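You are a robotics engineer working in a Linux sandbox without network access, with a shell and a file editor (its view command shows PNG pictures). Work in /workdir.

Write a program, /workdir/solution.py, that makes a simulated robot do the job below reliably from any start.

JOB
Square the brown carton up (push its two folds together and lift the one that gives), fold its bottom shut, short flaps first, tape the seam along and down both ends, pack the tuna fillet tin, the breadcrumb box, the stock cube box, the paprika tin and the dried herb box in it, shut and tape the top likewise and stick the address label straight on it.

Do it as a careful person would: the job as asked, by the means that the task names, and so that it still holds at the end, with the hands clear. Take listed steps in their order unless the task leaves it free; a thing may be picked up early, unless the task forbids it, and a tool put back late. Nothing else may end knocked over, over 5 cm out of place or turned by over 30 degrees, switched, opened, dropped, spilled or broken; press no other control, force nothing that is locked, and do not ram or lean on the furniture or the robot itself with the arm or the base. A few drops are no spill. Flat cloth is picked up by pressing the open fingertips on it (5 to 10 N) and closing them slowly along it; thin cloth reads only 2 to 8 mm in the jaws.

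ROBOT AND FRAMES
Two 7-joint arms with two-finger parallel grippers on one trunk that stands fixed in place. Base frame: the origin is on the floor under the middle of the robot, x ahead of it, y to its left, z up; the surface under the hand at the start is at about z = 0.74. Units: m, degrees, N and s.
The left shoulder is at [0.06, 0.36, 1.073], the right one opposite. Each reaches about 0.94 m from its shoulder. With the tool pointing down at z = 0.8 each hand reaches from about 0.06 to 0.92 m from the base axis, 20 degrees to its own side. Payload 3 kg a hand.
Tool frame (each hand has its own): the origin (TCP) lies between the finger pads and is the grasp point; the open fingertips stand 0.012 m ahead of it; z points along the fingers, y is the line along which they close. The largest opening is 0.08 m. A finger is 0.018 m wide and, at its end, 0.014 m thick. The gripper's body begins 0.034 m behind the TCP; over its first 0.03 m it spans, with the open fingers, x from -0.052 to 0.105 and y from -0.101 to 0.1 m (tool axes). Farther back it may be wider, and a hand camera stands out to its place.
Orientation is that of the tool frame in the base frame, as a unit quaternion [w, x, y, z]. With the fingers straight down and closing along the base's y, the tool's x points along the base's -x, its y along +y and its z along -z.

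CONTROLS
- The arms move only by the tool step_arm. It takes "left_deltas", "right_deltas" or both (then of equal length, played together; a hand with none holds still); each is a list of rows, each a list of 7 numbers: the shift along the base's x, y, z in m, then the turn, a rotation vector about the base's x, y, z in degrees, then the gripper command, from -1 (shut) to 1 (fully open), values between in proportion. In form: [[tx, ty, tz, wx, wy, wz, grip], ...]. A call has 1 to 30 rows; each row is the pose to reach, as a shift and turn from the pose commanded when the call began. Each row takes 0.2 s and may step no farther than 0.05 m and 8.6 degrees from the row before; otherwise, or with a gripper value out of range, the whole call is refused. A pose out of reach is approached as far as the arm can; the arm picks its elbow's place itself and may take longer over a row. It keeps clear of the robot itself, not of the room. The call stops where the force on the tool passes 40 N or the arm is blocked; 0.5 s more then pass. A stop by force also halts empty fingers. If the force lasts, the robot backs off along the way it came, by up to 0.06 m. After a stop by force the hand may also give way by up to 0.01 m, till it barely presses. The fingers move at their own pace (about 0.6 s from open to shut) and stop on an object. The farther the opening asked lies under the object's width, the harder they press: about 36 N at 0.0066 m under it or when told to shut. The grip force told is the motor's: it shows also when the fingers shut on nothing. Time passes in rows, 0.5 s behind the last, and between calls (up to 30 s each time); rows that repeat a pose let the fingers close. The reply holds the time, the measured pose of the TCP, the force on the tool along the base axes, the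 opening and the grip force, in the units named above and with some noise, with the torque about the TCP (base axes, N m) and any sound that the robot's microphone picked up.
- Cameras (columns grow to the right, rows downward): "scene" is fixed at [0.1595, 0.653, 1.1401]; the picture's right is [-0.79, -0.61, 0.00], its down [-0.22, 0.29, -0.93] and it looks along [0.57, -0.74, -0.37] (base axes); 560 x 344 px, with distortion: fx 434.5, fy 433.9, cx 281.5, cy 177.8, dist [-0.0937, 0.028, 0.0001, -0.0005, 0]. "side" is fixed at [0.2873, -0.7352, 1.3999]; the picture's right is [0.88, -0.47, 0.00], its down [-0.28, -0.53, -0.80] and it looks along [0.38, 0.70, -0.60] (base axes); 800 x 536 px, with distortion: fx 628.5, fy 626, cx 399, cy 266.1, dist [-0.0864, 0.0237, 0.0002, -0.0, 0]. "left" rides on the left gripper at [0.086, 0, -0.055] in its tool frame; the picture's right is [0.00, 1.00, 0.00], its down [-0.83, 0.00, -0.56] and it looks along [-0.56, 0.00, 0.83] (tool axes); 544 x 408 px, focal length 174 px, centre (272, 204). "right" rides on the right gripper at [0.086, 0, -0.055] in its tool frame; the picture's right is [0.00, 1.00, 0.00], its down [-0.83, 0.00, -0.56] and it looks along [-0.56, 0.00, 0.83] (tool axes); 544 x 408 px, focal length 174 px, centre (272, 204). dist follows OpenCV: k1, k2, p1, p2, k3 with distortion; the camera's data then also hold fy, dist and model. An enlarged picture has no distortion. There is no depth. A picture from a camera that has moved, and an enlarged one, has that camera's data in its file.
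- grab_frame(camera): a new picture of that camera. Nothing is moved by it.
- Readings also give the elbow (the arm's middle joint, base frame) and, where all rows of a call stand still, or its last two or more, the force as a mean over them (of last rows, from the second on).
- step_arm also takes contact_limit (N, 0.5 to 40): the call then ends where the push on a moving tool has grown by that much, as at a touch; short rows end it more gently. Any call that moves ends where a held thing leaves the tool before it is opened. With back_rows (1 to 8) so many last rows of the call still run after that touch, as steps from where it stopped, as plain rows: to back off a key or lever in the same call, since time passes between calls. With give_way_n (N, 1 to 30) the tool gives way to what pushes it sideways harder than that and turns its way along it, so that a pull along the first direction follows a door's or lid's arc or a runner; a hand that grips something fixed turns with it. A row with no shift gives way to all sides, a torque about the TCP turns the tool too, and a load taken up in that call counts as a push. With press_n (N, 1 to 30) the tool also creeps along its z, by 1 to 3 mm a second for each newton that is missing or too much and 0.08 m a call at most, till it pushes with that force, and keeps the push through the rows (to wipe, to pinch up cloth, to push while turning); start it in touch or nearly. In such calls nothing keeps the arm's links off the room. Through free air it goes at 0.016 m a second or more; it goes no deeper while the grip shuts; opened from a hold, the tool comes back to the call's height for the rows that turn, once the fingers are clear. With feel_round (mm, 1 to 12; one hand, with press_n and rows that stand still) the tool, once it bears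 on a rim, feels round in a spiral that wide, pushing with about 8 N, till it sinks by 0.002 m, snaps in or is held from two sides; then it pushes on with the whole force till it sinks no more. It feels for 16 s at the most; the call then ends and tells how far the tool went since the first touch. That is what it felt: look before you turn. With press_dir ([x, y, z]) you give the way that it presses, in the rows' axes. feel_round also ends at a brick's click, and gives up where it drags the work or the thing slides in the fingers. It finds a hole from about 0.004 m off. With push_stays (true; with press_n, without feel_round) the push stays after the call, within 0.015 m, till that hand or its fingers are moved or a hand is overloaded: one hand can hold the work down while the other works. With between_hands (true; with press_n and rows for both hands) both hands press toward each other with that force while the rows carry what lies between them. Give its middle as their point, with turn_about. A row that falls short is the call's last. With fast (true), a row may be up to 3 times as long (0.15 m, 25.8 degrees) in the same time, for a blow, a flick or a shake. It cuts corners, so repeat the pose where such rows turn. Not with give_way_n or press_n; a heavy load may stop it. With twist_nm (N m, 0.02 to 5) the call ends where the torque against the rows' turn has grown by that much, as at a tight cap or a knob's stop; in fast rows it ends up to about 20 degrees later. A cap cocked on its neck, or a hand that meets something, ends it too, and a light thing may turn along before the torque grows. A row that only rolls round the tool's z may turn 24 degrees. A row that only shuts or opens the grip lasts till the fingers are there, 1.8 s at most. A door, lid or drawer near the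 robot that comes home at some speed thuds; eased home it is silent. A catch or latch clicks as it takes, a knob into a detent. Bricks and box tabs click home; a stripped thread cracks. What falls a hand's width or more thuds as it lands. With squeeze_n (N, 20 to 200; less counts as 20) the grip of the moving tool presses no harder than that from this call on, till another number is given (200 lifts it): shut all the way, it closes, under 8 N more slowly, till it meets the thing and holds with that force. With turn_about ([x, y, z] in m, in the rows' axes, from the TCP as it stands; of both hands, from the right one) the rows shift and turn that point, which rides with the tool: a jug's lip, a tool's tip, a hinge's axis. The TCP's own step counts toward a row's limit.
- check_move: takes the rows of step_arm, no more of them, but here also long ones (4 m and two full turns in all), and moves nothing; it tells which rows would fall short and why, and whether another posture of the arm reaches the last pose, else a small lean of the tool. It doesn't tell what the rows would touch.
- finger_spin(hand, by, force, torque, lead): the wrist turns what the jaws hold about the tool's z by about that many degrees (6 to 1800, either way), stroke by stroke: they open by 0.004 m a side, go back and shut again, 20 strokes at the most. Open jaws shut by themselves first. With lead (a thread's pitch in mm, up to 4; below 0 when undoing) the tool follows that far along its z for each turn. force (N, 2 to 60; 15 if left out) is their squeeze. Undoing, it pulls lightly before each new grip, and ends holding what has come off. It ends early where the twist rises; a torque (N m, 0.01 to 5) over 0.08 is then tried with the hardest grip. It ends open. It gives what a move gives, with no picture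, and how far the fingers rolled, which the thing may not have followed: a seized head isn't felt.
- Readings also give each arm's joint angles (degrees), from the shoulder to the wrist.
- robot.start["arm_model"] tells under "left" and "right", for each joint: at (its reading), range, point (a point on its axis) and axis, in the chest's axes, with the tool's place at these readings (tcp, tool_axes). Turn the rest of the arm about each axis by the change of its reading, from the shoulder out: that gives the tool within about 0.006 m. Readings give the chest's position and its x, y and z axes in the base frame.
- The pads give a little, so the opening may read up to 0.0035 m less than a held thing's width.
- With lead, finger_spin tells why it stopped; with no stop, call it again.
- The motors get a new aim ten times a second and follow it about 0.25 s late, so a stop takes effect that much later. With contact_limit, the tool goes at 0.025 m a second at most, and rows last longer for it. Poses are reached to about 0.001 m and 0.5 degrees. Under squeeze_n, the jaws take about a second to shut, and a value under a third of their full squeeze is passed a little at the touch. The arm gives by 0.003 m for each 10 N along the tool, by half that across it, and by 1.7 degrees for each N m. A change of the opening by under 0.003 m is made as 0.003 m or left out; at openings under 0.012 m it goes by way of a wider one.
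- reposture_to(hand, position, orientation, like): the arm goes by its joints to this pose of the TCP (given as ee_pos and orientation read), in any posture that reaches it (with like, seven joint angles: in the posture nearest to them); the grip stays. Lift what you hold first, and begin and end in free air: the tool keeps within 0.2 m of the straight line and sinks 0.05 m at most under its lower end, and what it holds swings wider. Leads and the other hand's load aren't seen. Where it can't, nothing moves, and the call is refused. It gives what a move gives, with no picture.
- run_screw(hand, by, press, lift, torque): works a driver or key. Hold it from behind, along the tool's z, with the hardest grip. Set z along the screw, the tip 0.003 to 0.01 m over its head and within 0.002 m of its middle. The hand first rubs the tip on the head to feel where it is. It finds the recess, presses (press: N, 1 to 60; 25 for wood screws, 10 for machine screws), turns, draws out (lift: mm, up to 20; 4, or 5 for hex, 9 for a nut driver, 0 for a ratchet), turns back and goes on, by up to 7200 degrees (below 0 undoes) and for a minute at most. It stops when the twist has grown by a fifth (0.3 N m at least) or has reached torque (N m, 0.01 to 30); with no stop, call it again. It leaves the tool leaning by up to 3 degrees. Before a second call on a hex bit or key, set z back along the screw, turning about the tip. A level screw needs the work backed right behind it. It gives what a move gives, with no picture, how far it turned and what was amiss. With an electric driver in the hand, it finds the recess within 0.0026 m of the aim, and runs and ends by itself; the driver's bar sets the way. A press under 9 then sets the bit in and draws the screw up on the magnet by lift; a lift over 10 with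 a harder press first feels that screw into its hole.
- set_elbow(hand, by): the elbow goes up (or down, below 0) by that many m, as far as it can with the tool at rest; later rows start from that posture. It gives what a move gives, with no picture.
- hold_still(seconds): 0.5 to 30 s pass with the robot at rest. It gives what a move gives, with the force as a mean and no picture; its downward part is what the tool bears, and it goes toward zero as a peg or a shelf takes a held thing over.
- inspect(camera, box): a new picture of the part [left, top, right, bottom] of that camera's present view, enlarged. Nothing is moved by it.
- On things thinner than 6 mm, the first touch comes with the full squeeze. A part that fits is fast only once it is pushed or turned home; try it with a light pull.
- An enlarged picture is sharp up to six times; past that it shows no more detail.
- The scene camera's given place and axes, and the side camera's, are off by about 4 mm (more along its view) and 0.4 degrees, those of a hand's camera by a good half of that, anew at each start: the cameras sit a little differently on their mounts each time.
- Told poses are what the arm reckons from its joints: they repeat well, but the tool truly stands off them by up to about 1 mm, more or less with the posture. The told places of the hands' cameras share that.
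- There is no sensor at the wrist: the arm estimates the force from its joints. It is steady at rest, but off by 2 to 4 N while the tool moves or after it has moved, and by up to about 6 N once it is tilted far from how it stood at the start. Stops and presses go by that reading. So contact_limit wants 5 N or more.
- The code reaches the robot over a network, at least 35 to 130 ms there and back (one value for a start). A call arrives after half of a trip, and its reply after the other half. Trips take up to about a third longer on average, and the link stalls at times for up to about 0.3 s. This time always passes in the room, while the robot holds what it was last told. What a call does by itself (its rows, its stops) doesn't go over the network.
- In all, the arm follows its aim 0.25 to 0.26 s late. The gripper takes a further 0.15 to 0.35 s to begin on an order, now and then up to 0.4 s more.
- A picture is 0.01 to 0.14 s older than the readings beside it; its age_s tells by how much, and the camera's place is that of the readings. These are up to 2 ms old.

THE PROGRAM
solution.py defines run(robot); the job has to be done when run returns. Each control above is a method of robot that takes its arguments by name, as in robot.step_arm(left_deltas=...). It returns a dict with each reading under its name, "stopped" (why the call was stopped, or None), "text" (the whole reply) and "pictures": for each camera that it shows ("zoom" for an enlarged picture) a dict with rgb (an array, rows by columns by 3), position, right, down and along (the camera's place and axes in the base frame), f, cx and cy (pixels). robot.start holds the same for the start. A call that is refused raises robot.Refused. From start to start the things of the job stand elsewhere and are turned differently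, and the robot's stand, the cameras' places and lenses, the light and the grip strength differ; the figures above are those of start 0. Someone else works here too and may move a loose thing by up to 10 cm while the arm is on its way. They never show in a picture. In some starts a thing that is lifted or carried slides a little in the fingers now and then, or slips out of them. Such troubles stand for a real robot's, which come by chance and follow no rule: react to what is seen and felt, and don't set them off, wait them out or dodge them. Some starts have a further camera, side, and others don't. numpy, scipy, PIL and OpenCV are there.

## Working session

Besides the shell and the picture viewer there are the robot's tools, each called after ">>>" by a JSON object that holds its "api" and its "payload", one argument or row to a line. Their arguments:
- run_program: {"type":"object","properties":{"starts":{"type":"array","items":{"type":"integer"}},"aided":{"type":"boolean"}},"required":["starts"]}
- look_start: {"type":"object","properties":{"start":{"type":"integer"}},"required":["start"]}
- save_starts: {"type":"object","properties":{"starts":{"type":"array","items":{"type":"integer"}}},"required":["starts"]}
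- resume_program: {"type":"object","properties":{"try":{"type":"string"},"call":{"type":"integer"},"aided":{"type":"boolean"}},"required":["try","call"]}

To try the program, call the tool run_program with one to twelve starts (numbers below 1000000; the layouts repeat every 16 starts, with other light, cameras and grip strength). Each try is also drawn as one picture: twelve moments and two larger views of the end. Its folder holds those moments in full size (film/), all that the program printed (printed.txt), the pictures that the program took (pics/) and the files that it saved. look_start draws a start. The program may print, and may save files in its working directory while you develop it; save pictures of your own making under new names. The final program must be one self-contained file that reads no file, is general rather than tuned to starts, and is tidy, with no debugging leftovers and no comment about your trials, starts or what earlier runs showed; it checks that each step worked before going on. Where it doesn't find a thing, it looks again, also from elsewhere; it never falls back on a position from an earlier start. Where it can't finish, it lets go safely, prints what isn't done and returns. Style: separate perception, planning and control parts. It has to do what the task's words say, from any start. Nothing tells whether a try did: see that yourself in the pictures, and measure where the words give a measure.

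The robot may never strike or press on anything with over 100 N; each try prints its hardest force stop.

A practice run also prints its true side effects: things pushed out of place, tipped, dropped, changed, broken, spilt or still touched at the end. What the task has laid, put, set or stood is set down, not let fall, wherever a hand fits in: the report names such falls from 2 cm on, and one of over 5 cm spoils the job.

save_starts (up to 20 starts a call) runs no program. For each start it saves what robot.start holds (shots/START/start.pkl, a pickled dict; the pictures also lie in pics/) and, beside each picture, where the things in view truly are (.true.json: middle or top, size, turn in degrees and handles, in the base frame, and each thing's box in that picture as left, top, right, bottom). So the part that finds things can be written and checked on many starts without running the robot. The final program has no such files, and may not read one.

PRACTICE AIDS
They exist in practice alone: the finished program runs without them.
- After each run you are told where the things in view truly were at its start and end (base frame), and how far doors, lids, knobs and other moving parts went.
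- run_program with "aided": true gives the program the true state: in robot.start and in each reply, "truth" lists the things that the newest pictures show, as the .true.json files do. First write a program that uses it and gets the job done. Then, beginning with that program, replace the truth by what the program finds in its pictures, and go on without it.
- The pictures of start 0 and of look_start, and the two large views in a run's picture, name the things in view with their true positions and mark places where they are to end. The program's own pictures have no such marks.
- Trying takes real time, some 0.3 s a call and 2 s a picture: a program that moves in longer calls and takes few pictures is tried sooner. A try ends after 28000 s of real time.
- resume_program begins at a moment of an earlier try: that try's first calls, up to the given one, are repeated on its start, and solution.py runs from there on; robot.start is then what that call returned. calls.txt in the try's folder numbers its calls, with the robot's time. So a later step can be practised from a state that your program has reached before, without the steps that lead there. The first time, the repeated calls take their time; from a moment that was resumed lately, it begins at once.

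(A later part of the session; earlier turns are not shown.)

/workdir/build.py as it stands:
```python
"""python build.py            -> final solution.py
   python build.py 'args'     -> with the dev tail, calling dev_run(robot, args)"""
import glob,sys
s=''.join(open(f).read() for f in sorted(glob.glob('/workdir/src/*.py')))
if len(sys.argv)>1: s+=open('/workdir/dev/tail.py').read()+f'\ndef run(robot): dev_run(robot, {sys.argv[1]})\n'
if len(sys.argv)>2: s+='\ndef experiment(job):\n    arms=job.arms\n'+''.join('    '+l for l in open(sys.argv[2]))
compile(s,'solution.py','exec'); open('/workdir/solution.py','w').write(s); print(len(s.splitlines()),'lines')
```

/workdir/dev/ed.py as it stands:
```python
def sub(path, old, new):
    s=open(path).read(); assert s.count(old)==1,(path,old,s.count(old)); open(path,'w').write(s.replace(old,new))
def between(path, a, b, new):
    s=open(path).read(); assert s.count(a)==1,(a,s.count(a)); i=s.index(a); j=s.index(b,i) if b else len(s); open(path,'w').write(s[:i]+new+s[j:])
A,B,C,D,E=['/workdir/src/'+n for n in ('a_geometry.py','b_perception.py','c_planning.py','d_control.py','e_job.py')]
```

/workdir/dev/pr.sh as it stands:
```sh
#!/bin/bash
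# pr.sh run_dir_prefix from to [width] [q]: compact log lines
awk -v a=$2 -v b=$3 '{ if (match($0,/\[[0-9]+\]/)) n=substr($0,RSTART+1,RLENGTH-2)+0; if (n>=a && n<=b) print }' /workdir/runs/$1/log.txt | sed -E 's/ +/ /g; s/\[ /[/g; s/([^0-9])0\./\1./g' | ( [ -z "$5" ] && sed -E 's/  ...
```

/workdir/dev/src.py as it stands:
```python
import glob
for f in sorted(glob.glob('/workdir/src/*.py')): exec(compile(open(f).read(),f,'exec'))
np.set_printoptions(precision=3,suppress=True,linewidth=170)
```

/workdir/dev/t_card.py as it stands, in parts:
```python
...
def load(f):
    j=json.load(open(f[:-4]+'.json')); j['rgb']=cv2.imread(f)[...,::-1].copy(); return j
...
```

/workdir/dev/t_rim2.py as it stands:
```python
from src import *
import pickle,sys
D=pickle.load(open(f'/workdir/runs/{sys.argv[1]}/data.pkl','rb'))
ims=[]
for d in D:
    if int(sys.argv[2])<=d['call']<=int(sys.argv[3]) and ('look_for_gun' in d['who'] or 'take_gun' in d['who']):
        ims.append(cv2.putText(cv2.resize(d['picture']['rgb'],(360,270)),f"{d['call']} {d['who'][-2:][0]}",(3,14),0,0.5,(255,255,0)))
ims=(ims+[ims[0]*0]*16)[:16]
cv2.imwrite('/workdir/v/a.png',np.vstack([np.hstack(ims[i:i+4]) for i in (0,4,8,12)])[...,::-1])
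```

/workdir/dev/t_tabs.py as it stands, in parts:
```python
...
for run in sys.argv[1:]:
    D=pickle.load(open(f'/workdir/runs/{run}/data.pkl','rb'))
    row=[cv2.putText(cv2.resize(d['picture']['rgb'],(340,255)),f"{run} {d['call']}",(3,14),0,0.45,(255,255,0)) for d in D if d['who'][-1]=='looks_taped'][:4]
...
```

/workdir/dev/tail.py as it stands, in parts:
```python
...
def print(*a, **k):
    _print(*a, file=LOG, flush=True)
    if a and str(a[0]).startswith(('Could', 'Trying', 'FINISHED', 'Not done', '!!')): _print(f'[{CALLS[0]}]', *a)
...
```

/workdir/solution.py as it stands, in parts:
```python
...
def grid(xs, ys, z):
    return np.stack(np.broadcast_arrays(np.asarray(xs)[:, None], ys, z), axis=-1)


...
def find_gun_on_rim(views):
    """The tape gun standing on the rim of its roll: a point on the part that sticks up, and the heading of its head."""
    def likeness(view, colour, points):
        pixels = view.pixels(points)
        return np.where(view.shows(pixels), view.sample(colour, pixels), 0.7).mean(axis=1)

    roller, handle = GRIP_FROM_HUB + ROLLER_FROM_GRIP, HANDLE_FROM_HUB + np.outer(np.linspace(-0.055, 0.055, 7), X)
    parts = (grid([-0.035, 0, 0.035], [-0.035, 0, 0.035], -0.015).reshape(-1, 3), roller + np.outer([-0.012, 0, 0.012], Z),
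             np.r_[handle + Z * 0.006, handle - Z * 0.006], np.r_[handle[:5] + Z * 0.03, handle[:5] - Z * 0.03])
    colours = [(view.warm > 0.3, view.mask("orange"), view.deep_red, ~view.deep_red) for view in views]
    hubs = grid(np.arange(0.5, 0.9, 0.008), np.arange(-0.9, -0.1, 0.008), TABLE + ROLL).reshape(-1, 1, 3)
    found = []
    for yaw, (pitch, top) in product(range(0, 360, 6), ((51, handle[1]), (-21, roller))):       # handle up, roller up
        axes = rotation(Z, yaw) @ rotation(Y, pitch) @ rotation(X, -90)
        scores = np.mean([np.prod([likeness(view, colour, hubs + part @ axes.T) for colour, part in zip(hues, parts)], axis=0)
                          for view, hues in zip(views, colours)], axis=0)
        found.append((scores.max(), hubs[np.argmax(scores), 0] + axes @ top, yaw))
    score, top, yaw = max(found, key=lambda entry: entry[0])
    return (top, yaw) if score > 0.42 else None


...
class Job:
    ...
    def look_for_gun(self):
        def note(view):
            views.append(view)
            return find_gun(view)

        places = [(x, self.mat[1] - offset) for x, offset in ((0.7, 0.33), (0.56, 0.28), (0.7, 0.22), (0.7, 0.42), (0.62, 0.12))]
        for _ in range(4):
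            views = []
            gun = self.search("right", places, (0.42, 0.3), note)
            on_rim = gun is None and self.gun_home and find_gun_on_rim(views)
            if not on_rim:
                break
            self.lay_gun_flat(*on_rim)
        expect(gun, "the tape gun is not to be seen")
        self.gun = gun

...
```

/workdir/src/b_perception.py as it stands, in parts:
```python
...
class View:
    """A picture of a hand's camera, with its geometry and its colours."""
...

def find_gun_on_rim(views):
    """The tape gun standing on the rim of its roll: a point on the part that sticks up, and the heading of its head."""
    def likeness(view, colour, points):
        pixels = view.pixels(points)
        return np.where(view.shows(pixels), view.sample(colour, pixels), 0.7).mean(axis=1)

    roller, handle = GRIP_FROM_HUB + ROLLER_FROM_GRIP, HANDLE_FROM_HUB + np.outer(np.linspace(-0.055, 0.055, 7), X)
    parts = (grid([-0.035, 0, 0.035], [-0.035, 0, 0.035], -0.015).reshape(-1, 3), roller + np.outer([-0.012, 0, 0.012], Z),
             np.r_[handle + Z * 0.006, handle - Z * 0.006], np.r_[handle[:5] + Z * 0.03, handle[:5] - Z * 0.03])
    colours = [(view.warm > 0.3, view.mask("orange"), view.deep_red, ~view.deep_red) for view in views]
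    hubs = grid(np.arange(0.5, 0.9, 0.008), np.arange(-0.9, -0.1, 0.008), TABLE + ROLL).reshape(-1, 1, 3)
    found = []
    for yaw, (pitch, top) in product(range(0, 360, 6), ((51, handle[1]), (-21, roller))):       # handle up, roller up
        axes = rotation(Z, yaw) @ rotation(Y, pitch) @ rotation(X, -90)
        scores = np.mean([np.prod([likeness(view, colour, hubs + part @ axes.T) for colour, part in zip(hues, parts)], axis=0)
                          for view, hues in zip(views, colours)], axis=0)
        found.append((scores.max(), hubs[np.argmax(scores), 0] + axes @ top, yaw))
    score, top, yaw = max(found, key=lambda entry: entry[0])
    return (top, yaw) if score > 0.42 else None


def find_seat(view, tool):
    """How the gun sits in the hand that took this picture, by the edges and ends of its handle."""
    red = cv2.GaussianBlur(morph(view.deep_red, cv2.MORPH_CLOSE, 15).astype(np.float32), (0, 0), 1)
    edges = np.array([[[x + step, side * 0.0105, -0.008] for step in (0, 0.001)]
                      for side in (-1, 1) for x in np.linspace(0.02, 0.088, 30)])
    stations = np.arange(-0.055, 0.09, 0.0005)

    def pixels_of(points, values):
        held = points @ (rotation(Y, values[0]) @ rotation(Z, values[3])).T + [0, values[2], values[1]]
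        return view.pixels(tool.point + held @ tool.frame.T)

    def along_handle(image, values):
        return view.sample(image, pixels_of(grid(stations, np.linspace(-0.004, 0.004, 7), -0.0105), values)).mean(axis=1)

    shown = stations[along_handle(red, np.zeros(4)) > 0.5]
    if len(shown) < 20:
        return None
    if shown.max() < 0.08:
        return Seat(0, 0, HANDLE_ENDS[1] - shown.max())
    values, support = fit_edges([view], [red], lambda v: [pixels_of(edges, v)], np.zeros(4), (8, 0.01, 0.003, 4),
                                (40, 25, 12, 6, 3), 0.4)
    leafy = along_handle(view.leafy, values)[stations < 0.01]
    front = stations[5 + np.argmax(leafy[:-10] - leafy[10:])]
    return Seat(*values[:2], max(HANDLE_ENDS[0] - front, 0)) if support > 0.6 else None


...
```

```bash
cd /workdir; dev/pr.sh 119_start161 22 62 150; echo ...; dev/pr.sh 119_start161 130 150 150; python dev/t_rim2.py 119_start161 138 150; python -c "
import cv2; im=cv2.imread('/workdir/v/a.png'); cv2.imwrite('/workdir/v/a.png',im[:540])"
```

```text
 [22] R p[.619 -.626 .944] F[-2 1 -4] o22 g33 
 [23] R p[.62 -.626 .945] F[-1 0 -3] o30 g0 
 [24] put_gun_down R p[.62 -.626 .945] F[-1 0 -2] o50 g0 
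 [25] put_gun_down R p[.62 -.625 1.051] F[-1 0 0] o50 g0 
 [26] search R p[.661 -.609 1.05 ] F[-2 0 0] o80 g0 
 find_gun [27] None
 [28] search R p[.52 -.558 1.05 ] F[2 0 0] o80 g0 
 find_gun [29] Gun(hub=array([.6 , -.647, .79 ]), yaw=-22.51254827524456)
!! dropped at 60 Gun(hub=array([.6 , -.647, .79 ]), yaw=-22.51254827524456)
 [30] search R p[.661 -.609 1.05 ] F[-1 1 0] o80 g0 
 find_gun [31] None
 [32] search R p[.52 -.559 1.05 ] F[0 0 0] o80 g0 
 find_gun [33] Gun(hub=array([.6 , -.647, .79 ]), yaw=-22.53727828674242)
 [34] take_gun R p[.514 -.639 .922] F[0 0 0] o50 g0 
 find_gun [35] Gun(hub=array([.601, -.647, .79 ]), yaw=-22.689383637350023)
 [36] take_gun R p[.525 -.642 .817] F[-2 0 0] o50 g0 
 [37] take_gun R p[.524 -.642 .772] F[0 -1 0] o50 g0 
 [38] take_gun R p[.524 -.642 .772] F[0 -1 0] o22 g34 
 [39] take_gun R p[.525 -.642 .796] F[0 2 -1] o22 g33 
 [40] R p[.62 -.604 .921] F[0 -2 -4] o22 g34 
 [41] R p[.62 -.604 .921] F[-1 -1 0] o30 g0 
 [42] put_gun_down R p[.62 -.604 .921] F[-1 -1 0] o50 g0 
 [43] put_gun_down R p[.62 -.604 1.051] F[0 0 -1] o50 g0 
 [44] search R p[.66 -.608 1.05 ] F[0 0 0] o80 g0 
 find_gun [45] None
 [46] search R p[.52 -.558 1.051] F[0 0 0] o80 g0 
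 find_gun [47] None
 [48] search R p[.661 -.499 1.05 ] F[-1 -2 1] o80 g0 
 find_gun [49] None
 [50] search R p[.66 -.699 1.05 ] F[-1 0 -2] o80 g0 
 find_gun [51] None
 [52] search R p[.58 -.399 1.051] F[-3 -1 0] o80 g0 
 find_gun [53] None
 find_gun_on_rim [53] (array([.716, -.554, .888]), 324)
 [54] lay_gun_flat R p[.751 -.506 .938] F[0 0 2] o0 g26 
 [55] lay_gun_flat R p[.694 -.584 .883] F[-1 -1 0] o0 g25 
 [56] lay_gun_flat R p[.669 -.618 .878] F[-2 0 0] o0 g27 
 [57] search R p[.66 -.609 1.051] F[0 -2 1] o79 g0 
 find_gun [58] None
 [59] search R p[.52 -.559 1.05 ] F[0 0 0] o79 g0 
 find_gun [60] Gun(hub=array([.566, -.604, .79 ]), yaw=-58.69559430365852)
!! dropped at 45 Gun(hub=array([.566, -.604, .79 ]), yaw=-58.69559430365852)
 [61] search R p[.66 -.609 1.05 ] F[-1 -1 1] o79 g0 
 find_gun [62] None
...
 find_gun [130] Gun(hub=array([.584, -.616, .79 ]), yaw=-19.499990476386575)
 [131] take_gun R p[.506 -.614 .817] F[0 -2 2] o50 g0 
 [132] take_gun R p[.507 -.615 .771] F[-1 0 1] o50 g0 
 [133] take_gun R p[.507 -.615 .772] F[-1 1 1] o22 g34 
 [134] take_gun R p[.506 -.615 .796] F[-1 1 -5] o22 g33 
 [135] R p[.62 -.636 .954] F[-2 1 -4] o22 g32 
 [136] R p[.62 -.64 .955] F[-2 -2 -4] o22 g33 
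 [137] R p[.62 -.639 .955] F[-1 0 1] o31 g4 
 [138] put_gun_down R p[.62 -.64 .956] F[-1 -2 0] o50 g0 
 [139] put_gun_down R p[.621 -.639 1.051] F[-1 0 0] o50 g0 
 [140] search R p[.66 -.609 1.051] F[1 -1 -1] o80 g0 
 find_gun [141] None
 [142] search R p[.52 -.559 1.05 ] F[0 -2 0] o80 g0 
 find_gun [143] None
 [144] search R p[.66 -.499 1.05 ] F[-1 0 1] o80 g0 
 find_gun [145] None
 [146] search R p[.66 -.699 1.051] F[0 0 -1] o80 g0 
 find_gun [147] None
 [148] search R p[.58 -.399 1.05 ] F[-1 1 1] o80 g0 
 find_gun [149] None
 find_gun_on_rim [149] None
!! the tape gun is not to be seen
```

View /workdir/v/a.png

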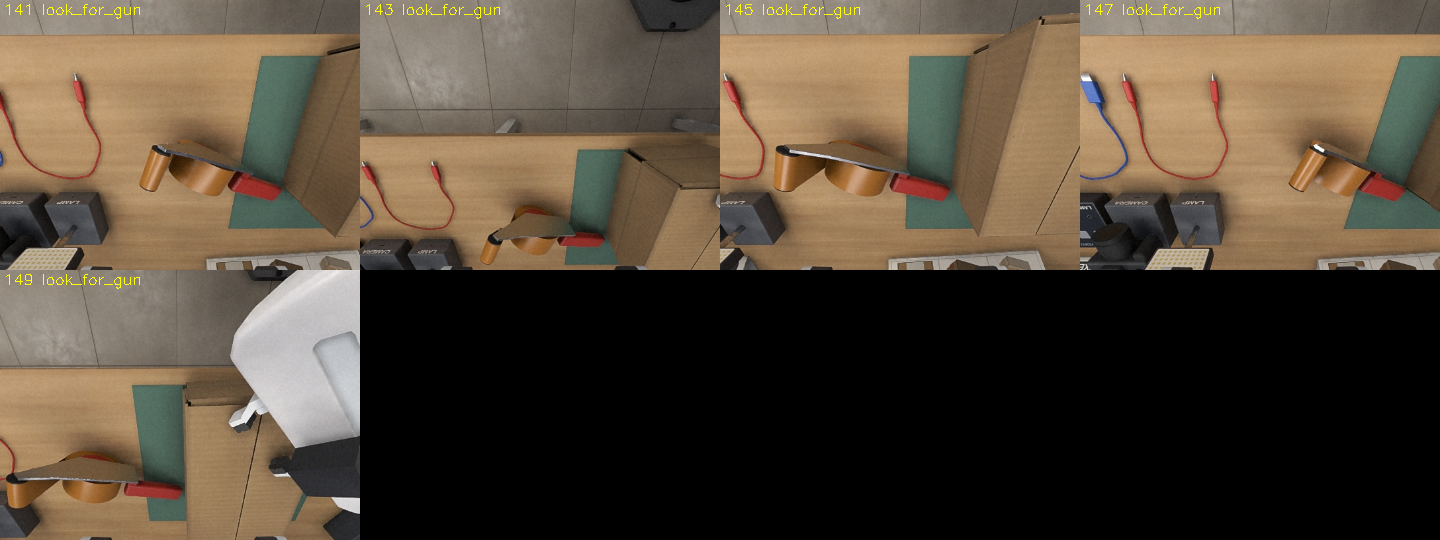

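```bash
cd /workdir; cat > dev/t_rim.py <<'EOF'
from src import *
import pickle,time,os,inspect
s=open('/workdir/src/b_perception.py').read(); s=s[s.index('def find_gun_on_rim'):s.index('def find_seat')].replace('return (top, yaw) if score > 0.42 else None','return round(float(score),2),top,yaw')
variants={'now':s,'b':s.replace('-0.015).reshape(-1, 3)','-0.004).reshape(-1, 3)').replace('np.outer([-0.012, 0, 0.012], Z)','np.outer([0, 0.008, 0.016], Z)')}
from multiprocessing import Pool
def one(a):
  k,(run,a,b)=a
  exec(variants[k],globals())
  D=pickle.load(open(f'/workdir/runs/{run}/data.pkl','rb'))
  V=[View(d['picture'],d['gains'],d['mount']) for d in D if a<=d['call']<=b]
  return k,run,a,len(V),find_gun_on_rim(V)
cases=(('111_start171',127,134),('115_start161',103,110),('119_start161',45,53),('119_start161',141,149),('117_start161',43,53),('118_start161',27,35))
for r in Pool(6).map(one,list(product(variants,cases))): print(r)
EOF
OMP_NUM_THREADS=1 python dev/t_rim.py
```

```text
('now', '111_start171', 127, 4, (0.56, array([ 0.538, -0.428,  0.938]), 306))
('now', '115_start161', 103, 4, (0.75, array([ 0.75 , -0.61 ,  0.888]), 312))
('now', '119_start161', 45, 5, (0.65, array([ 0.716, -0.554,  0.888]), 324))
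('now', '119_start161', 141, 5, (0.37, array([ 0.657, -0.631,  0.888]), 246))
('now', '117_start161', 43, 6, (0.24, array([ 0.51 , -0.969,  0.888]), 294))
('now', '118_start161', 27, 5, (0.25, array([ 0.432, -0.134,  0.888]), 210))
('b', '111_start171', 127, 4, (0.59, array([ 0.536, -0.43 ,  0.938]), 300))
('b', '115_start161', 103, 4, (0.74, array([ 0.742, -0.621,  0.888]), 306))
('b', '119_start161', 45, 5, (0.69, array([ 0.701, -0.574,  0.888]), 318))
('b', '119_start161', 141, 5, (0.41, array([ 0.657, -0.631,  0.888]), 246))
('b', '117_start161', 43, 6, (0.24, array([ 0.51 , -0.977,  0.888]), 294))
('b', '118_start161', 27, 5, (0.24, array([ 0.424, -0.126,  0.888]), 210))
```

```bash
cd /workdir; cat > /tmp/e.py <<'EOF'
exec(open('/workdir/dev/ed.py').read())
sub(B,'''    parts = (grid([-0.035, 0, 0.035], [-0.035, 0, 0.035], -0.015).reshape(-1, 3), roller + np.outer([-0.012, 0, 0.012], Z),
             np.r_[handle + Z * 0.006, handle - Z * 0.006], np.r_[handle[:5] + Z * 0.03, handle[:5] - Z * 0.03])
    colours =''','''    roll = grid([-0.035, 0, 0.035], [-0.035, 0, 0.035], -0.004).reshape(-1, 3)
    on_handle, by_handle = np.r_[handle + Z * 0.006, handle - Z * 0.006], np.r_[handle[:5] + Z * 0.03, handle[:5] - Z * 0.03]
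    parts = (roll, roller + np.outer([0, 0.008, 0.016], Z), on_handle, by_handle)
    colours =''')
sub(B,'score > 0.42','score > 0.33')
sub(E,'''        places = [(x, self.mat[1] - offset) for x, offset in ((0.7, 0.33), (0.56, 0.28), (0.7, 0.22), (0.7, 0.42), (0.62, 0.12))]
''','''        places = [(x, self.mat[1] - offset)
                  for x, offset in ((0.7, 0.33), (0.56, 0.28), (0.7, 0.22), (0.7, 0.42), (0.62, 0.12))]
''')
EOF
python /tmp/e.py; python build.py; awk 'length>125{print FILENAME": "FNR": "length}' solution.py; python - <<'EOF'
import ast,re,collections
s=open('/workdir/solution.py').read(); t=ast.parse(s)
names=[n.name for n in ast.walk(t) if isinstance(n,(ast.FunctionDef,ast.ClassDef))]+[x.id for n in t.body if isinstance(n,ast.Assign) for tt in n.targets for x in ast.walk(tt) if isinstance(x,ast.Name)]
print('unused',[n for n in names if len(re.findall(r'\b'+n+r'\b',s))<2])
print([l.strip() for l in s.splitlines() if 'print(' in l or 'open(' in l or 'pickle' in l or 'truth' in l])
EOF
python -m pyflakes solution.py 2>&1 | head; sed -n 1,36p solution.py; sed -i 's/^variants=.*/variants={"now":s.replace("return (top, yaw) if score > 0.33 else None","return round(float(score),2),top,yaw")}/' dev/t_rim.py; OMP_NUM_THREADS=1 python dev/t_rim.py; rm -rf src_bak_120; cp -r src src_bak_120; cp solution.py solution_120.py
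```

```text
2120 lines
solution.py: 544: 126
solution.py: 589: 127
solution.py: 615: 126
solution.py: 1036: 127
solution.py: 1042: 127
solution.py: 1120: 126
solution.py: 1531: 128
unused []
['print(f"Trying again: {trouble}.")', 'print(f"Trying again: {trouble}.")', 'print(f"Trying again: {trouble}.")', 'print(f"Could not {title}: {trouble}.")', 'print("Not done: " + "; ".join(title for title, _ in steps[index:]) + ".")', 'print("The carton is packed, taped and labelled.")']
python3.13: No module named pyflakes
"""Squares up, folds, tapes, packs, shuts and labels a carton with two arms.

Parts: geometry, perception, planning, control, and the job that joins them.
Lengths are in metres and angles in degrees, in the robot's base frame.
"""
from collections import namedtuple
from contextlib import suppress
from dataclasses import dataclass, replace
from functools import partial
from itertools import product

import cv2
import numpy as np
from scipy.optimize import least_squares
from scipy.spatial.transform import Rotation

# =============================================================================
# Geometry
# =============================================================================

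X, Y, Z = np.eye(3)
HANDS = ("left", "right")
SIDE = {"left": 1, "right": -1}
OTHER = {"left": "right", "right": "left"}

TABLE = 0.740                       # height of the bench
MAT = TABLE + 0.002                 # height of the cutting mat on it
MAT_SIZE = (0.339, 0.409)
CARD_ROW, BACK_EDGE = 0.90, 1.02    # along x: where instruction cards begin, and where loose things end
CARD_WIDTH, CARD_LEAN = 0.41, 25    # of the instruction card behind the mat

BOARD = 0.0035                      # thickness of the cardboard
LENGTH, WIDTH, DEPTH = 0.220, 0.150, 0.091      # the carton's walls
FLAP = 0.075
WALLS = ("far", "left", "near", "right")        # the short ones are far and near

('now', '111_start171', 127, 4, (0.59, array([ 0.536, -0.43 ,  0.938]), 300))
('now', '115_start161', 103, 4, (0.74, array([ 0.742, -0.621,  0.888]), 306))
('now', '119_start161', 45, 5, (0.69, array([ 0.701, -0.574,  0.888]), 318))
('now', '119_start161', 141, 5, (0.41, array([ 0.657, -0.631,  0.888]), 246))
('now', '117_start161', 43, 6, (0.24, array([ 0.51 , -0.977,  0.888]), 294))
('now', '118_start161', 27, 5, (0.24, array([ 0.424, -0.126,  0.888]), 210))
```

>>> {"api": "run_program", "payload": {
  "starts": [172,184,185,186,187,188,189,190,191,192,193,194]
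}}

```text
start 172: the program ran to its end; ended at 1278 s after 626 calls; force stops 0; side effects: none; picture: runs/120_start172/film.png
truly, at the start (base frame, m): brown carton middle [0.678, -0.299, 0.744], turned -106.0 degrees; tuna fillet tin middle [0.596, 0.073, 0.753], turned -79.0 degrees; brown carton inside top [0.64, -0.288, 0.82], turned -106.0 degrees; breadcrumb box middle [0.712, 0.04, 0.756], turned 124.0 degrees; stock cube box middle [0.845, 0.116, 0.752], turned 122.0 degrees; paprika tin middle [0.572, -0.064, 0.755], turned 25.0 degrees; dried herb box middle [0.734, -0.083, 0.753], turned -177.0 degrees; address label middle [0.817, -0.008, 0.815], turned -91.0 degrees; slim sweet corn tuna can middle [0.688, 0.213, 0.768], turned -65.0 degrees; slim hot pepper tuna can middle [0.605, 0.213, 0.768], turned -65.0 degrees; brown carton back bottom flap middle [0.555, -0.419, 0.753], turned to 0.0 degrees (shut 90.0, open 0.0); slim sweet pepper tuna can middle [0.771, 0.213, 0.768], turned -125.0 degrees; brown carton right bottom flap middle [0.549, -0.454, 0.746], turned to -0.0 degrees (shut 90.0, open 0.0); brown carton front bottom flap middle [0.598, -0.276, 0.744], turned to 0.0 degrees (shut 90.0, open 0.0); slim sweet pepper tuna can middle [0.688, 0.295, 0.768], turned -45.0 degrees; slim sweet corn tuna can middle [0.605, 0.295, 0.768], turned -125.0 degrees
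truly, at the end (base frame, m): brown carton middle [0.634, -0.233, 0.789], turned 1.0 degrees; tuna fillet tin middle [0.691, -0.309, 0.763], turned -179.0 degrees; brown carton inside top [0.635, -0.31, 0.75], turned 1.0 degrees; breadcrumb box middle [0.589, -0.31, 0.766], turned -179.0 degrees; stock cube box middle [0.639, -0.36, 0.757], turned -179.0 degrees; paprika tin middle [0.647, -0.322, 0.793], turned 90.0 degrees; dried herb box middle [0.637, -0.258, 0.758], turned -179.0 degrees; address label middle [0.639, -0.282, 0.837], turned -89.0 degrees; brown carton back top flap middle [0.639, -0.349, 0.835], turned to 90.0 degrees (shut 90.0, open 0.0); brown carton front top flap middle [0.635, -0.272, 0.835], turned to 90.3 degrees (shut 90.0, open 0.0); brown carton right top flap middle [0.71, -0.31, 0.831], turned to 89.9 degrees (shut 90.0, open 0.0); brown carton left top flap middle [0.563, -0.31, 0.831], turned to 89.9 degrees (shut 90.0, open 0.0); brown carton back wall middle [0.639, -0.387, 0.789], turned to 91.3 degrees (shut 90.0, open 0.0); brown carton right wall middle [0.749, -0.309, 0.789], turned to 88.7 degrees (shut 90.0, open 0.0); brown carton left wall middle [0.525, -0.312, 0.789], turned to 88.7 degrees (shut 90.0, open 0.0); brown carton front bottom flap middle [0.635, -0.272, 0.744], turned to 90.0 degrees (shut 90.0, open 0.0)
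truly, parts that move: brown carton back bottom flap turns from 90 (shut) to 0 (open) degrees: 0 at the start, -87.7 to 90.3 on the way, 90 at the end; brown carton right bottom flap turns from 90 (shut) to 0 (open) degrees: -0 at the start, -0 to 119.6 on the way, 89.7 at the end; brown carton front bottom flap turns from 90 (shut) to 0 (open) degrees: 0 at the start, -88.2 to 90.3 on the way, 90 at the end; brown carton left bottom flap turns from 90 (shut) to 0 (open) degrees: 0 at the start, 0 to 120.8 on the way, 89.7 at the end; brown carton left wall turns from 90 (shut) to 0 (open) degrees: 2 at the start, 2 to 88.7 on the way, 88.7 at the end; brown carton back wall turns from 90 (shut) to 0 (open) degrees: 178 at the start, 45 to 178 on the way, 91.3 at the end; brown carton right wall turns from 90 (shut) to 0 (open) degrees: 2 at the start, 2 to 135 on the way, 88.7 at the end; brown carton back top flap turns from 90 (shut) to 0 (open) degrees: 0 at the start, -164.1 to 90.3 on the way, 90 at the end
Trying again: stopped in row 4 (left hand): the held thing left the tool; the commanded pose is now the measured one.
Trying again: the fingers land on something.
Trying again: stopped in row 5 (right hand): the held thing left the tool; the commanded pose is now the measured one.
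Trying again: the tape does not take.
The carton is packed, taped and labelled.

start 184: the program ran to its end; ended at 1026 s after 498 calls; force stops 0; side effects: none; picture: runs/120_start184/film.png
truly, at the start (base frame, m): brown carton middle [0.636, -0.11, 0.744], turned -80.0 degrees; tuna fillet tin middle [0.563, 0.253, 0.753], turned -81.0 degrees; brown carton inside top [0.597, -0.117, 0.82], turned -80.0 degrees; breadcrumb box middle [0.673, 0.251, 0.756], turned 54.0 degrees; stock cube box middle [0.57, 0.125, 0.752], turned -85.0 degrees; paprika tin middle [0.658, 0.085, 0.755], turned -112.0 degrees; dried herb box middle [0.812, 0.249, 0.753], turned 90.0 degrees; address label middle [0.833, 0.127, 0.815], turned -109.0 degrees; brown carton front bottom flap middle [0.553, -0.124, 0.744], turned to 0.0 degrees (shut 90.0, open 0.0); brown carton left bottom flap middle [0.551, -0.089, 0.75], turned to 0.0 degrees (shut 90.0, open 0.0); brown carton back bottom flap middle [0.578, -0.272, 0.753], turned to 0.0 degrees (shut 90.0, open 0.0); brown carton left wall middle [0.63, -0.076, 0.75], turned to 2.0 degrees (shut 90.0, open 0.0); slim hot pepper tuna can middle [0.605, 0.363, 0.768], turned -65.0 degrees; brown carton back wall middle [0.661, -0.258, 0.753], turned to 178.0 degrees (shut 90.0, open 0.0); brown carton right bottom flap middle [0.588, -0.306, 0.746], turned to -0.0 degrees (shut 90.0, open 0.0); slim sweet corn tuna can middle [0.688, 0.363, 0.768], turned -65.0 degrees
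truly, at the end (base frame, m): brown carton middle [0.635, -0.12, 0.789], turned 2.0 degrees; tuna fillet tin middle [0.69, -0.194, 0.763], turned -177.0 degrees; brown carton inside top [0.638, -0.196, 0.75], turned 2.0 degrees; breadcrumb box middle [0.58, -0.199, 0.765], turned -178.0 degrees; stock cube box middle [0.637, -0.246, 0.757], turned 3.0 degrees; paprika tin middle [0.64, -0.206, 0.794], turned -88.0 degrees; dried herb box middle [0.633, -0.148, 0.758], turned -178.0 degrees; address label middle [0.64, -0.167, 0.837], turned -88.0 degrees; brown carton back top flap middle [0.635, -0.235, 0.835], turned to 90.0 degrees (shut 90.0, open 0.0); brown carton front top flap middle [0.636, -0.158, 0.835], turned to 90.3 degrees (shut 90.0, open 0.0); brown carton right top flap middle [0.709, -0.193, 0.831], turned to 89.9 degrees (shut 90.0, open 0.0); brown carton left top flap middle [0.562, -0.2, 0.831], turned to 89.9 degrees (shut 90.0, open 0.0); brown carton back wall middle [0.636, -0.273, 0.789], turned to 88.5 degrees (shut 90.0, open 0.0); brown carton right wall middle [0.747, -0.193, 0.789], turned to 91.5 degrees (shut 90.0, open 0.0); brown carton left wall middle [0.524, -0.201, 0.789], turned to 91.5 degrees (shut 90.0, open 0.0); brown carton front bottom flap middle [0.636, -0.158, 0.744], turned to 90.0 degrees (shut 90.0, open 0.0)
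truly, parts that move: brown carton front bottom flap turns from 90 (shut) to 0 (open) degrees: 0 at the start, -89.2 to 90.3 on the way, 90 at the end; brown carton left bottom flap turns from 90 (shut) to 0 (open) degrees: 0 at the start, 0 to 120 on the way, 89.7 at the end; brown carton back bottom flap turns from 90 (shut) to 0 (open) degrees: 0 at the start, -87.7 to 90.3 on the way, 90 at the end; brown carton left wall turns from 90 (shut) to 0 (open) degrees: 2 at the start, 2 to 135 on the way, 91.5 at the end; brown carton back wall turns from 90 (shut) to 0 (open) degrees: 178 at the start, 45 to 178 on the way, 88.5 at the end; brown carton right bottom flap turns from 90 (shut) to 0 (open) degrees: -0 at the start, -0 to 120 on the way, 89.7 at the end; brown carton right wall turns from 90 (shut) to 0 (open) degrees: 2 at the start, 2 to 135 on the way, 91.5 at the end; brown carton back top flap turns from 90 (shut) to 0 (open) degrees: 0 at the start, -165.7 to 90.3 on the way, 90 at the end
Trying again: the tape gun has slipped.
The carton is packed, taped and labelled.

start 185: the program ran to its end; ended at 1000 s after 490 calls; force stops 0; side effects: none; picture: runs/120_start185/film.png
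truly, at the start (base frame, m): brown carton middle [0.653, -0.238, 0.744], turned -65.0 degrees; tuna fillet tin middle [0.6, 0.126, 0.753], turned -72.0 degrees; brown carton inside top [0.617, -0.254, 0.82], turned -65.0 degrees; breadcrumb box middle [0.714, 0.103, 0.756], turned -109.0 degrees; stock cube box middle [0.562, 0.006, 0.752], turned 157.0 degrees; paprika tin middle [0.642, -0.015, 0.755], turned -99.0 degrees; dried herb box middle [0.723, -0.014, 0.753], turned 32.0 degrees; address label middle [0.858, 0.052, 0.815], turned -102.0 degrees; brown carton back bottom flap middle [0.639, -0.409, 0.753], turned to 0.0 degrees (shut 90.0, open 0.0); brown carton right bottom flap middle [0.658, -0.439, 0.746], turned to -0.0 degrees (shut 90.0, open 0.0); brown carton front bottom flap middle [0.577, -0.273, 0.744], turned to 0.0 degrees (shut 90.0, open 0.0); brown carton back wall middle [0.715, -0.374, 0.753], turned to 178.0 degrees (shut 90.0, open 0.0); brown carton left bottom flap middle [0.565, -0.239, 0.75], turned to 0.0 degrees (shut 90.0, open 0.0); brown carton right wall middle [0.73, -0.406, 0.746], turned to 2.0 degrees (shut 90.0, open 0.0); brown carton left wall middle [0.638, -0.206, 0.75], turned to 2.0 degrees (shut 90.0, open 0.0); slim hot pepper tuna can middle [0.605, 0.263, 0.768], turned -65.0 degrees
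truly, at the end (base frame, m): brown carton middle [0.634, -0.213, 0.789], turned 1.0 degrees; tuna fillet tin middle [0.689, -0.289, 0.763], turned 2.0 degrees; brown carton inside top [0.636, -0.29, 0.75], turned 1.0 degrees; breadcrumb box middle [0.581, -0.291, 0.765], turned 1.0 degrees; stock cube box middle [0.637, -0.341, 0.757], turned -178.0 degrees; paprika tin middle [0.64, -0.299, 0.794], turned -89.0 degrees; dried herb box middle [0.635, -0.238, 0.758], turned 2.0 degrees; address label middle [0.636, -0.258, 0.837], turned -89.0 degrees; brown carton back top flap middle [0.638, -0.328, 0.835], turned to 90.0 degrees (shut 90.0, open 0.0); brown carton front top flap middle [0.635, -0.251, 0.835], turned to 90.3 degrees (shut 90.0, open 0.0); brown carton right top flap middle [0.71, -0.288, 0.831], turned to 90.0 degrees (shut 90.0, open 0.0); brown carton left top flap middle [0.563, -0.292, 0.831], turned to 90.0 degrees (shut 90.0, open 0.0); brown carton back wall middle [0.639, -0.367, 0.789], turned to 90.3 degrees (shut 90.0, open 0.0); brown carton right wall middle [0.748, -0.287, 0.789], turned to 89.7 degrees (shut 90.0, open 0.0); brown carton left wall middle [0.525, -0.293, 0.789], turned to 89.7 degrees (shut 90.0, open 0.0); brown carton back bottom flap middle [0.638, -0.328, 0.744], turned to 90.0 degrees (shut 90.0, open 0.0)
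truly, parts that move: brown carton back bottom flap turns from 90 (shut) to 0 (open) degrees: 0 at the start, -87.5 to 90.3 on the way, 90 at the end; brown carton right bottom flap turns from 90 (shut) to 0 (open) degrees: -0 at the start, -0 to 120.5 on the way, 89.7 at the end; brown carton front bottom flap turns from 90 (shut) to 0 (open) degrees: 0 at the start, -89 to 90.3 on the way, 90 at the end; brown carton back wall turns from 90 (shut) to 0 (open) degrees: 178 at the start, 45 to 178 on the way, 90.3 at the end; brown carton left bottom flap turns from 90 (shut) to 0 (open) degrees: 0 at the start, 0 to 120.6 on the way, 89.7 at the end; brown carton right wall turns from 90 (shut) to 0 (open) degrees: 2 at the start, 2 to 135 on the way, 89.7 at the end; brown carton left wall turns from 90 (shut) to 0 (open) degrees: 2 at the start, 2 to 89.8 on the way, 89.7 at the end; brown carton left top flap turns from 90 (shut) to 0 (open) degrees: 0 at the start, 0 to 121.2 on the way, 90 at the end
Trying again: the fingers shut on nothing.
The carton is packed, taped and labelled.

start 186: the program ran to its end; ended at 1040 s after 507 calls; force stops 0; side effects: none; picture: runs/120_start186/film.png
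truly, at the start (base frame, m): brown carton middle [0.698, -0.211, 0.744], turned -55.0 degrees; tuna fillet tin middle [0.602, 0.142, 0.753], turned 106.0 degrees; brown carton inside top [0.666, -0.233, 0.82], turned -55.0 degrees; breadcrumb box middle [0.802, 0.146, 0.756], turned 141.0 degrees; stock cube box middle [0.558, 0.019, 0.752], turned -132.0 degrees; paprika tin middle [0.643, 0.001, 0.755], turned -112.0 degrees; dried herb box middle [0.756, -0.004, 0.753], turned -99.0 degrees; address label middle [0.864, 0.004, 0.815], turned -104.0 degrees; slim sweet corn tuna can middle [0.688, 0.263, 0.768], turned -65.0 degrees; slim hot pepper tuna can middle [0.605, 0.263, 0.768], turned -65.0 degrees; slim sweet pepper tuna can middle [0.771, 0.263, 0.768], turned -125.0 degrees; slim sweet pepper tuna can middle [0.688, 0.345, 0.768], turned -45.0 degrees; slim hot pepper tuna can middle [0.854, 0.263, 0.768], turned -125.0 degrees; slim sweet corn tuna can middle [0.605, 0.345, 0.768], turned -125.0 degrees; brown carton left bottom flap middle [0.612, -0.228, 0.75], turned to 0.0 degrees (shut 90.0, open 0.0); brown carton front bottom flap middle [0.63, -0.259, 0.744], turned to 0.1 degrees (shut 90.0, open 0.0)
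truly, at the end (base frame, m): brown carton middle [0.642, -0.215, 0.789], turned 0.0 degrees; tuna fillet tin middle [0.692, -0.293, 0.763], turned 0.0 degrees; brown carton inside top [0.642, -0.292, 0.75], turned 0.0 degrees; breadcrumb box middle [0.581, -0.294, 0.765], turned 0.0 degrees; stock cube box middle [0.638, -0.344, 0.757], turned 179.0 degrees; paprika tin middle [0.641, -0.302, 0.794], turned -90.0 degrees; dried herb box middle [0.638, -0.242, 0.758], turned 0.0 degrees; address label middle [0.636, -0.262, 0.837], turned -90.0 degrees; brown carton back top flap middle [0.636, -0.331, 0.835], turned to 89.9 degrees (shut 90.0, open 0.0); brown carton front top flap middle [0.642, -0.254, 0.835], turned to 90.3 degrees (shut 90.0, open 0.0); brown carton right top flap middle [0.712, -0.29, 0.831], turned to 89.9 degrees (shut 90.0, open 0.0); brown carton left top flap middle [0.565, -0.294, 0.831], turned to 89.9 degrees (shut 90.0, open 0.0); brown carton back wall middle [0.636, -0.369, 0.789], turned to 87.7 degrees (shut 90.0, open 0.0); brown carton right wall middle [0.75, -0.292, 0.789], turned to 92.3 degrees (shut 90.0, open 0.0); brown carton left wall middle [0.527, -0.292, 0.789], turned to 92.3 degrees (shut 90.0, open 0.0); brown carton back bottom flap middle [0.636, -0.331, 0.744], turned to 90.0 degrees (shut 90.0, open 0.0)
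truly, parts that move: brown carton left bottom flap turns from 90 (shut) to 0 (open) degrees: 0 at the start, 0 to 118.9 on the way, 89.7 at the end; brown carton front bottom flap turns from 90 (shut) to 0 (open) degrees: 0.1 at the start, -88.5 to 90.3 on the way, 90 at the end; brown carton back bottom flap turns from 90 (shut) to 0 (open) degrees: 0 at the start, -87 to 90.3 on the way, 90 at the end; brown carton left wall turns from 90 (shut) to 0 (open) degrees: 2 at the start, 2 to 92.4 on the way, 92.3 at the end; brown carton left top flap turns from 90 (shut) to 0 (open) degrees: 0 at the start, 0 to 120.4 on the way, 89.9 at the end; brown carton right bottom flap turns from 90 (shut) to 0 (open) degrees: -0 at the start, -0 to 119.5 on the way, 89.7 at the end; brown carton front top flap turns from 90 (shut) to 0 (open) degrees: 0 at the start, -161.6 to 90.3 on the way, 90.3 at the end; brown carton back wall turns from 90 (shut) to 0 (open) degrees: 178 at the start, 45 to 178 on the way, 87.7 at the end
Trying again: stopped in row 4 (right hand): the held thing left the tool; the commanded pose is now the measured one.
Trying again: stopped in row 14 (left hand): the held thing left the tool; the commanded pose is now the measured one.
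The carton is packed, taped and labelled.

start 187: the program ran to its end; ended at 1118 s after 533 calls; force stops 0; side effects: none; picture: runs/120_start187/film.png
truly, at the start (base frame, m): brown carton middle [0.675, -0.288, 0.744], turned -69.0 degrees; tuna fillet tin middle [0.668, 0.066, 0.753], turned -104.0 degrees; brown carton inside top [0.638, -0.302, 0.82], turned -69.0 degrees; breadcrumb box middle [0.868, 0.083, 0.756], turned -29.0 degrees; stock cube box middle [0.564, -0.014, 0.752], turned -113.0 degrees; paprika tin middle [0.662, -0.07, 0.755], turned -114.0 degrees; dried herb box middle [0.753, -0.055, 0.753], turned -115.0 degrees; address label middle [0.842, -0.043, 0.815], turned -90.0 degrees; slim hot pepper tuna can middle [0.605, 0.213, 0.768], turned -65.0 degrees; slim sweet corn tuna can middle [0.605, 0.295, 0.768], turned -125.0 degrees; slim sweet corn tuna can middle [0.688, 0.213, 0.768], turned -65.0 degrees; brown carton left bottom flap middle [0.588, -0.283, 0.75], turned to 0.0 degrees (shut 90.0, open 0.0); slim sweet pepper tuna can middle [0.688, 0.295, 0.768], turned -45.0 degrees; brown carton front bottom flap middle [0.597, -0.318, 0.744], turned to 0.0 degrees (shut 90.0, open 0.0); slim sweet pepper tuna can middle [0.771, 0.213, 0.768], turned -125.0 degrees; brown carton left wall middle [0.662, -0.255, 0.75], turned to 2.0 degrees (shut 90.0, open 0.0)
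truly, at the end (base frame, m): brown carton middle [0.635, -0.232, 0.789], turned 1.0 degrees; tuna fillet tin middle [0.691, -0.309, 0.763], turned -180.0 degrees; brown carton inside top [0.636, -0.309, 0.75], turned 1.0 degrees; breadcrumb box middle [0.583, -0.308, 0.765], turned -180.0 degrees; stock cube box middle [0.638, -0.36, 0.757], turned -180.0 degrees; paprika tin middle [0.642, -0.321, 0.794], turned -90.0 degrees; dried herb box middle [0.638, -0.257, 0.758], turned -179.0 degrees; address label middle [0.637, -0.28, 0.838], turned -90.0 degrees; brown carton back top flap middle [0.638, -0.347, 0.835], turned to 90.0 degrees (shut 90.0, open 0.0); brown carton front top flap middle [0.636, -0.27, 0.835], turned to 90.3 degrees (shut 90.0, open 0.0); brown carton right top flap middle [0.711, -0.308, 0.831], turned to 90.0 degrees (shut 90.0, open 0.0); brown carton left top flap middle [0.563, -0.309, 0.831], turned to 90.0 degrees (shut 90.0, open 0.0); brown carton back wall middle [0.638, -0.386, 0.789], turned to 90.5 degrees (shut 90.0, open 0.0); brown carton right wall middle [0.749, -0.308, 0.789], turned to 89.5 degrees (shut 90.0, open 0.0); brown carton left wall middle [0.525, -0.31, 0.789], turned to 89.5 degrees (shut 90.0, open 0.0); brown carton back bottom flap middle [0.638, -0.347, 0.744], turned to 90.0 degrees (shut 90.0, open 0.0)
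truly, parts that move: brown carton left bottom flap turns from 90 (shut) to 0 (open) degrees: 0 at the start, 0 to 121 on the way, 89.7 at the end; brown carton front bottom flap turns from 90 (shut) to 0 (open) degrees: 0 at the start, -88.4 to 90.3 on the way, 90 at the end; brown carton left wall turns from 90 (shut) to 0 (open) degrees: 2 at the start, 2 to 89.6 on the way, 89.5 at the end; brown carton back bottom flap turns from 90 (shut) to 0 (open) degrees: 0 at the start, -88.5 to 90.3 on the way, 90 at the end; brown carton right bottom flap turns from 90 (shut) to 0 (open) degrees: -0 at the start, -0 to 120.7 on the way, 89.7 at the end; brown carton back wall turns from 90 (shut) to 0 (open) degrees: 178 at the start, 45 to 178 on the way, 90.5 at the end; brown carton right wall turns from 90 (shut) to 0 (open) degrees: 2 at the start, 2 to 135 on the way, 89.5 at the end; brown carton left top flap turns from 90 (shut) to 0 (open) degrees: 0 at the start, 0 to 119.2 on the way, 90 at the end
The carton is packed, taped and labelled.

start 188: the program ran to its end; ended at 1232 s after 587 calls; force stops 0; side effects: none; picture: runs/120_start188/film.png
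truly, at the start (base frame, m): brown carton middle [0.678, -0.3, 0.744], turned -106.0 degrees; tuna fillet tin middle [0.596, 0.073, 0.753], turned -79.0 degrees; brown carton inside top [0.64, -0.288, 0.82], turned -106.0 degrees; breadcrumb box middle [0.712, 0.039, 0.756], turned 124.0 degrees; stock cube box middle [0.845, 0.116, 0.752], turned 122.0 degrees; paprika tin middle [0.572, -0.064, 0.755], turned 25.0 degrees; dried herb box middle [0.734, -0.083, 0.753], turned -177.0 degrees; address label middle [0.817, -0.008, 0.815], turned -91.0 degrees; brown carton back bottom flap middle [0.555, -0.42, 0.753], turned to 0.0 degrees (shut 90.0, open 0.0); brown carton front bottom flap middle [0.598, -0.276, 0.744], turned to 0.0 degrees (shut 90.0, open 0.0); brown carton right bottom flap middle [0.549, -0.454, 0.746], turned to -0.0 degrees (shut 90.0, open 0.0); brown carton left bottom flap middle [0.611, -0.243, 0.75], turned to 0.0 degrees (shut 90.0, open 0.0); brown carton back wall middle [0.635, -0.443, 0.753], turned to 178.0 degrees (shut 90.0, open 0.0); brown carton right wall middle [0.625, -0.477, 0.746], turned to 2.0 degrees (shut 90.0, open 0.0); brown carton left wall middle [0.688, -0.266, 0.75], turned to 2.0 degrees (shut 90.0, open 0.0); brown carton back top flap middle [0.716, -0.467, 0.753], turned to 0.0 degrees (shut 90.0, open 0.0)
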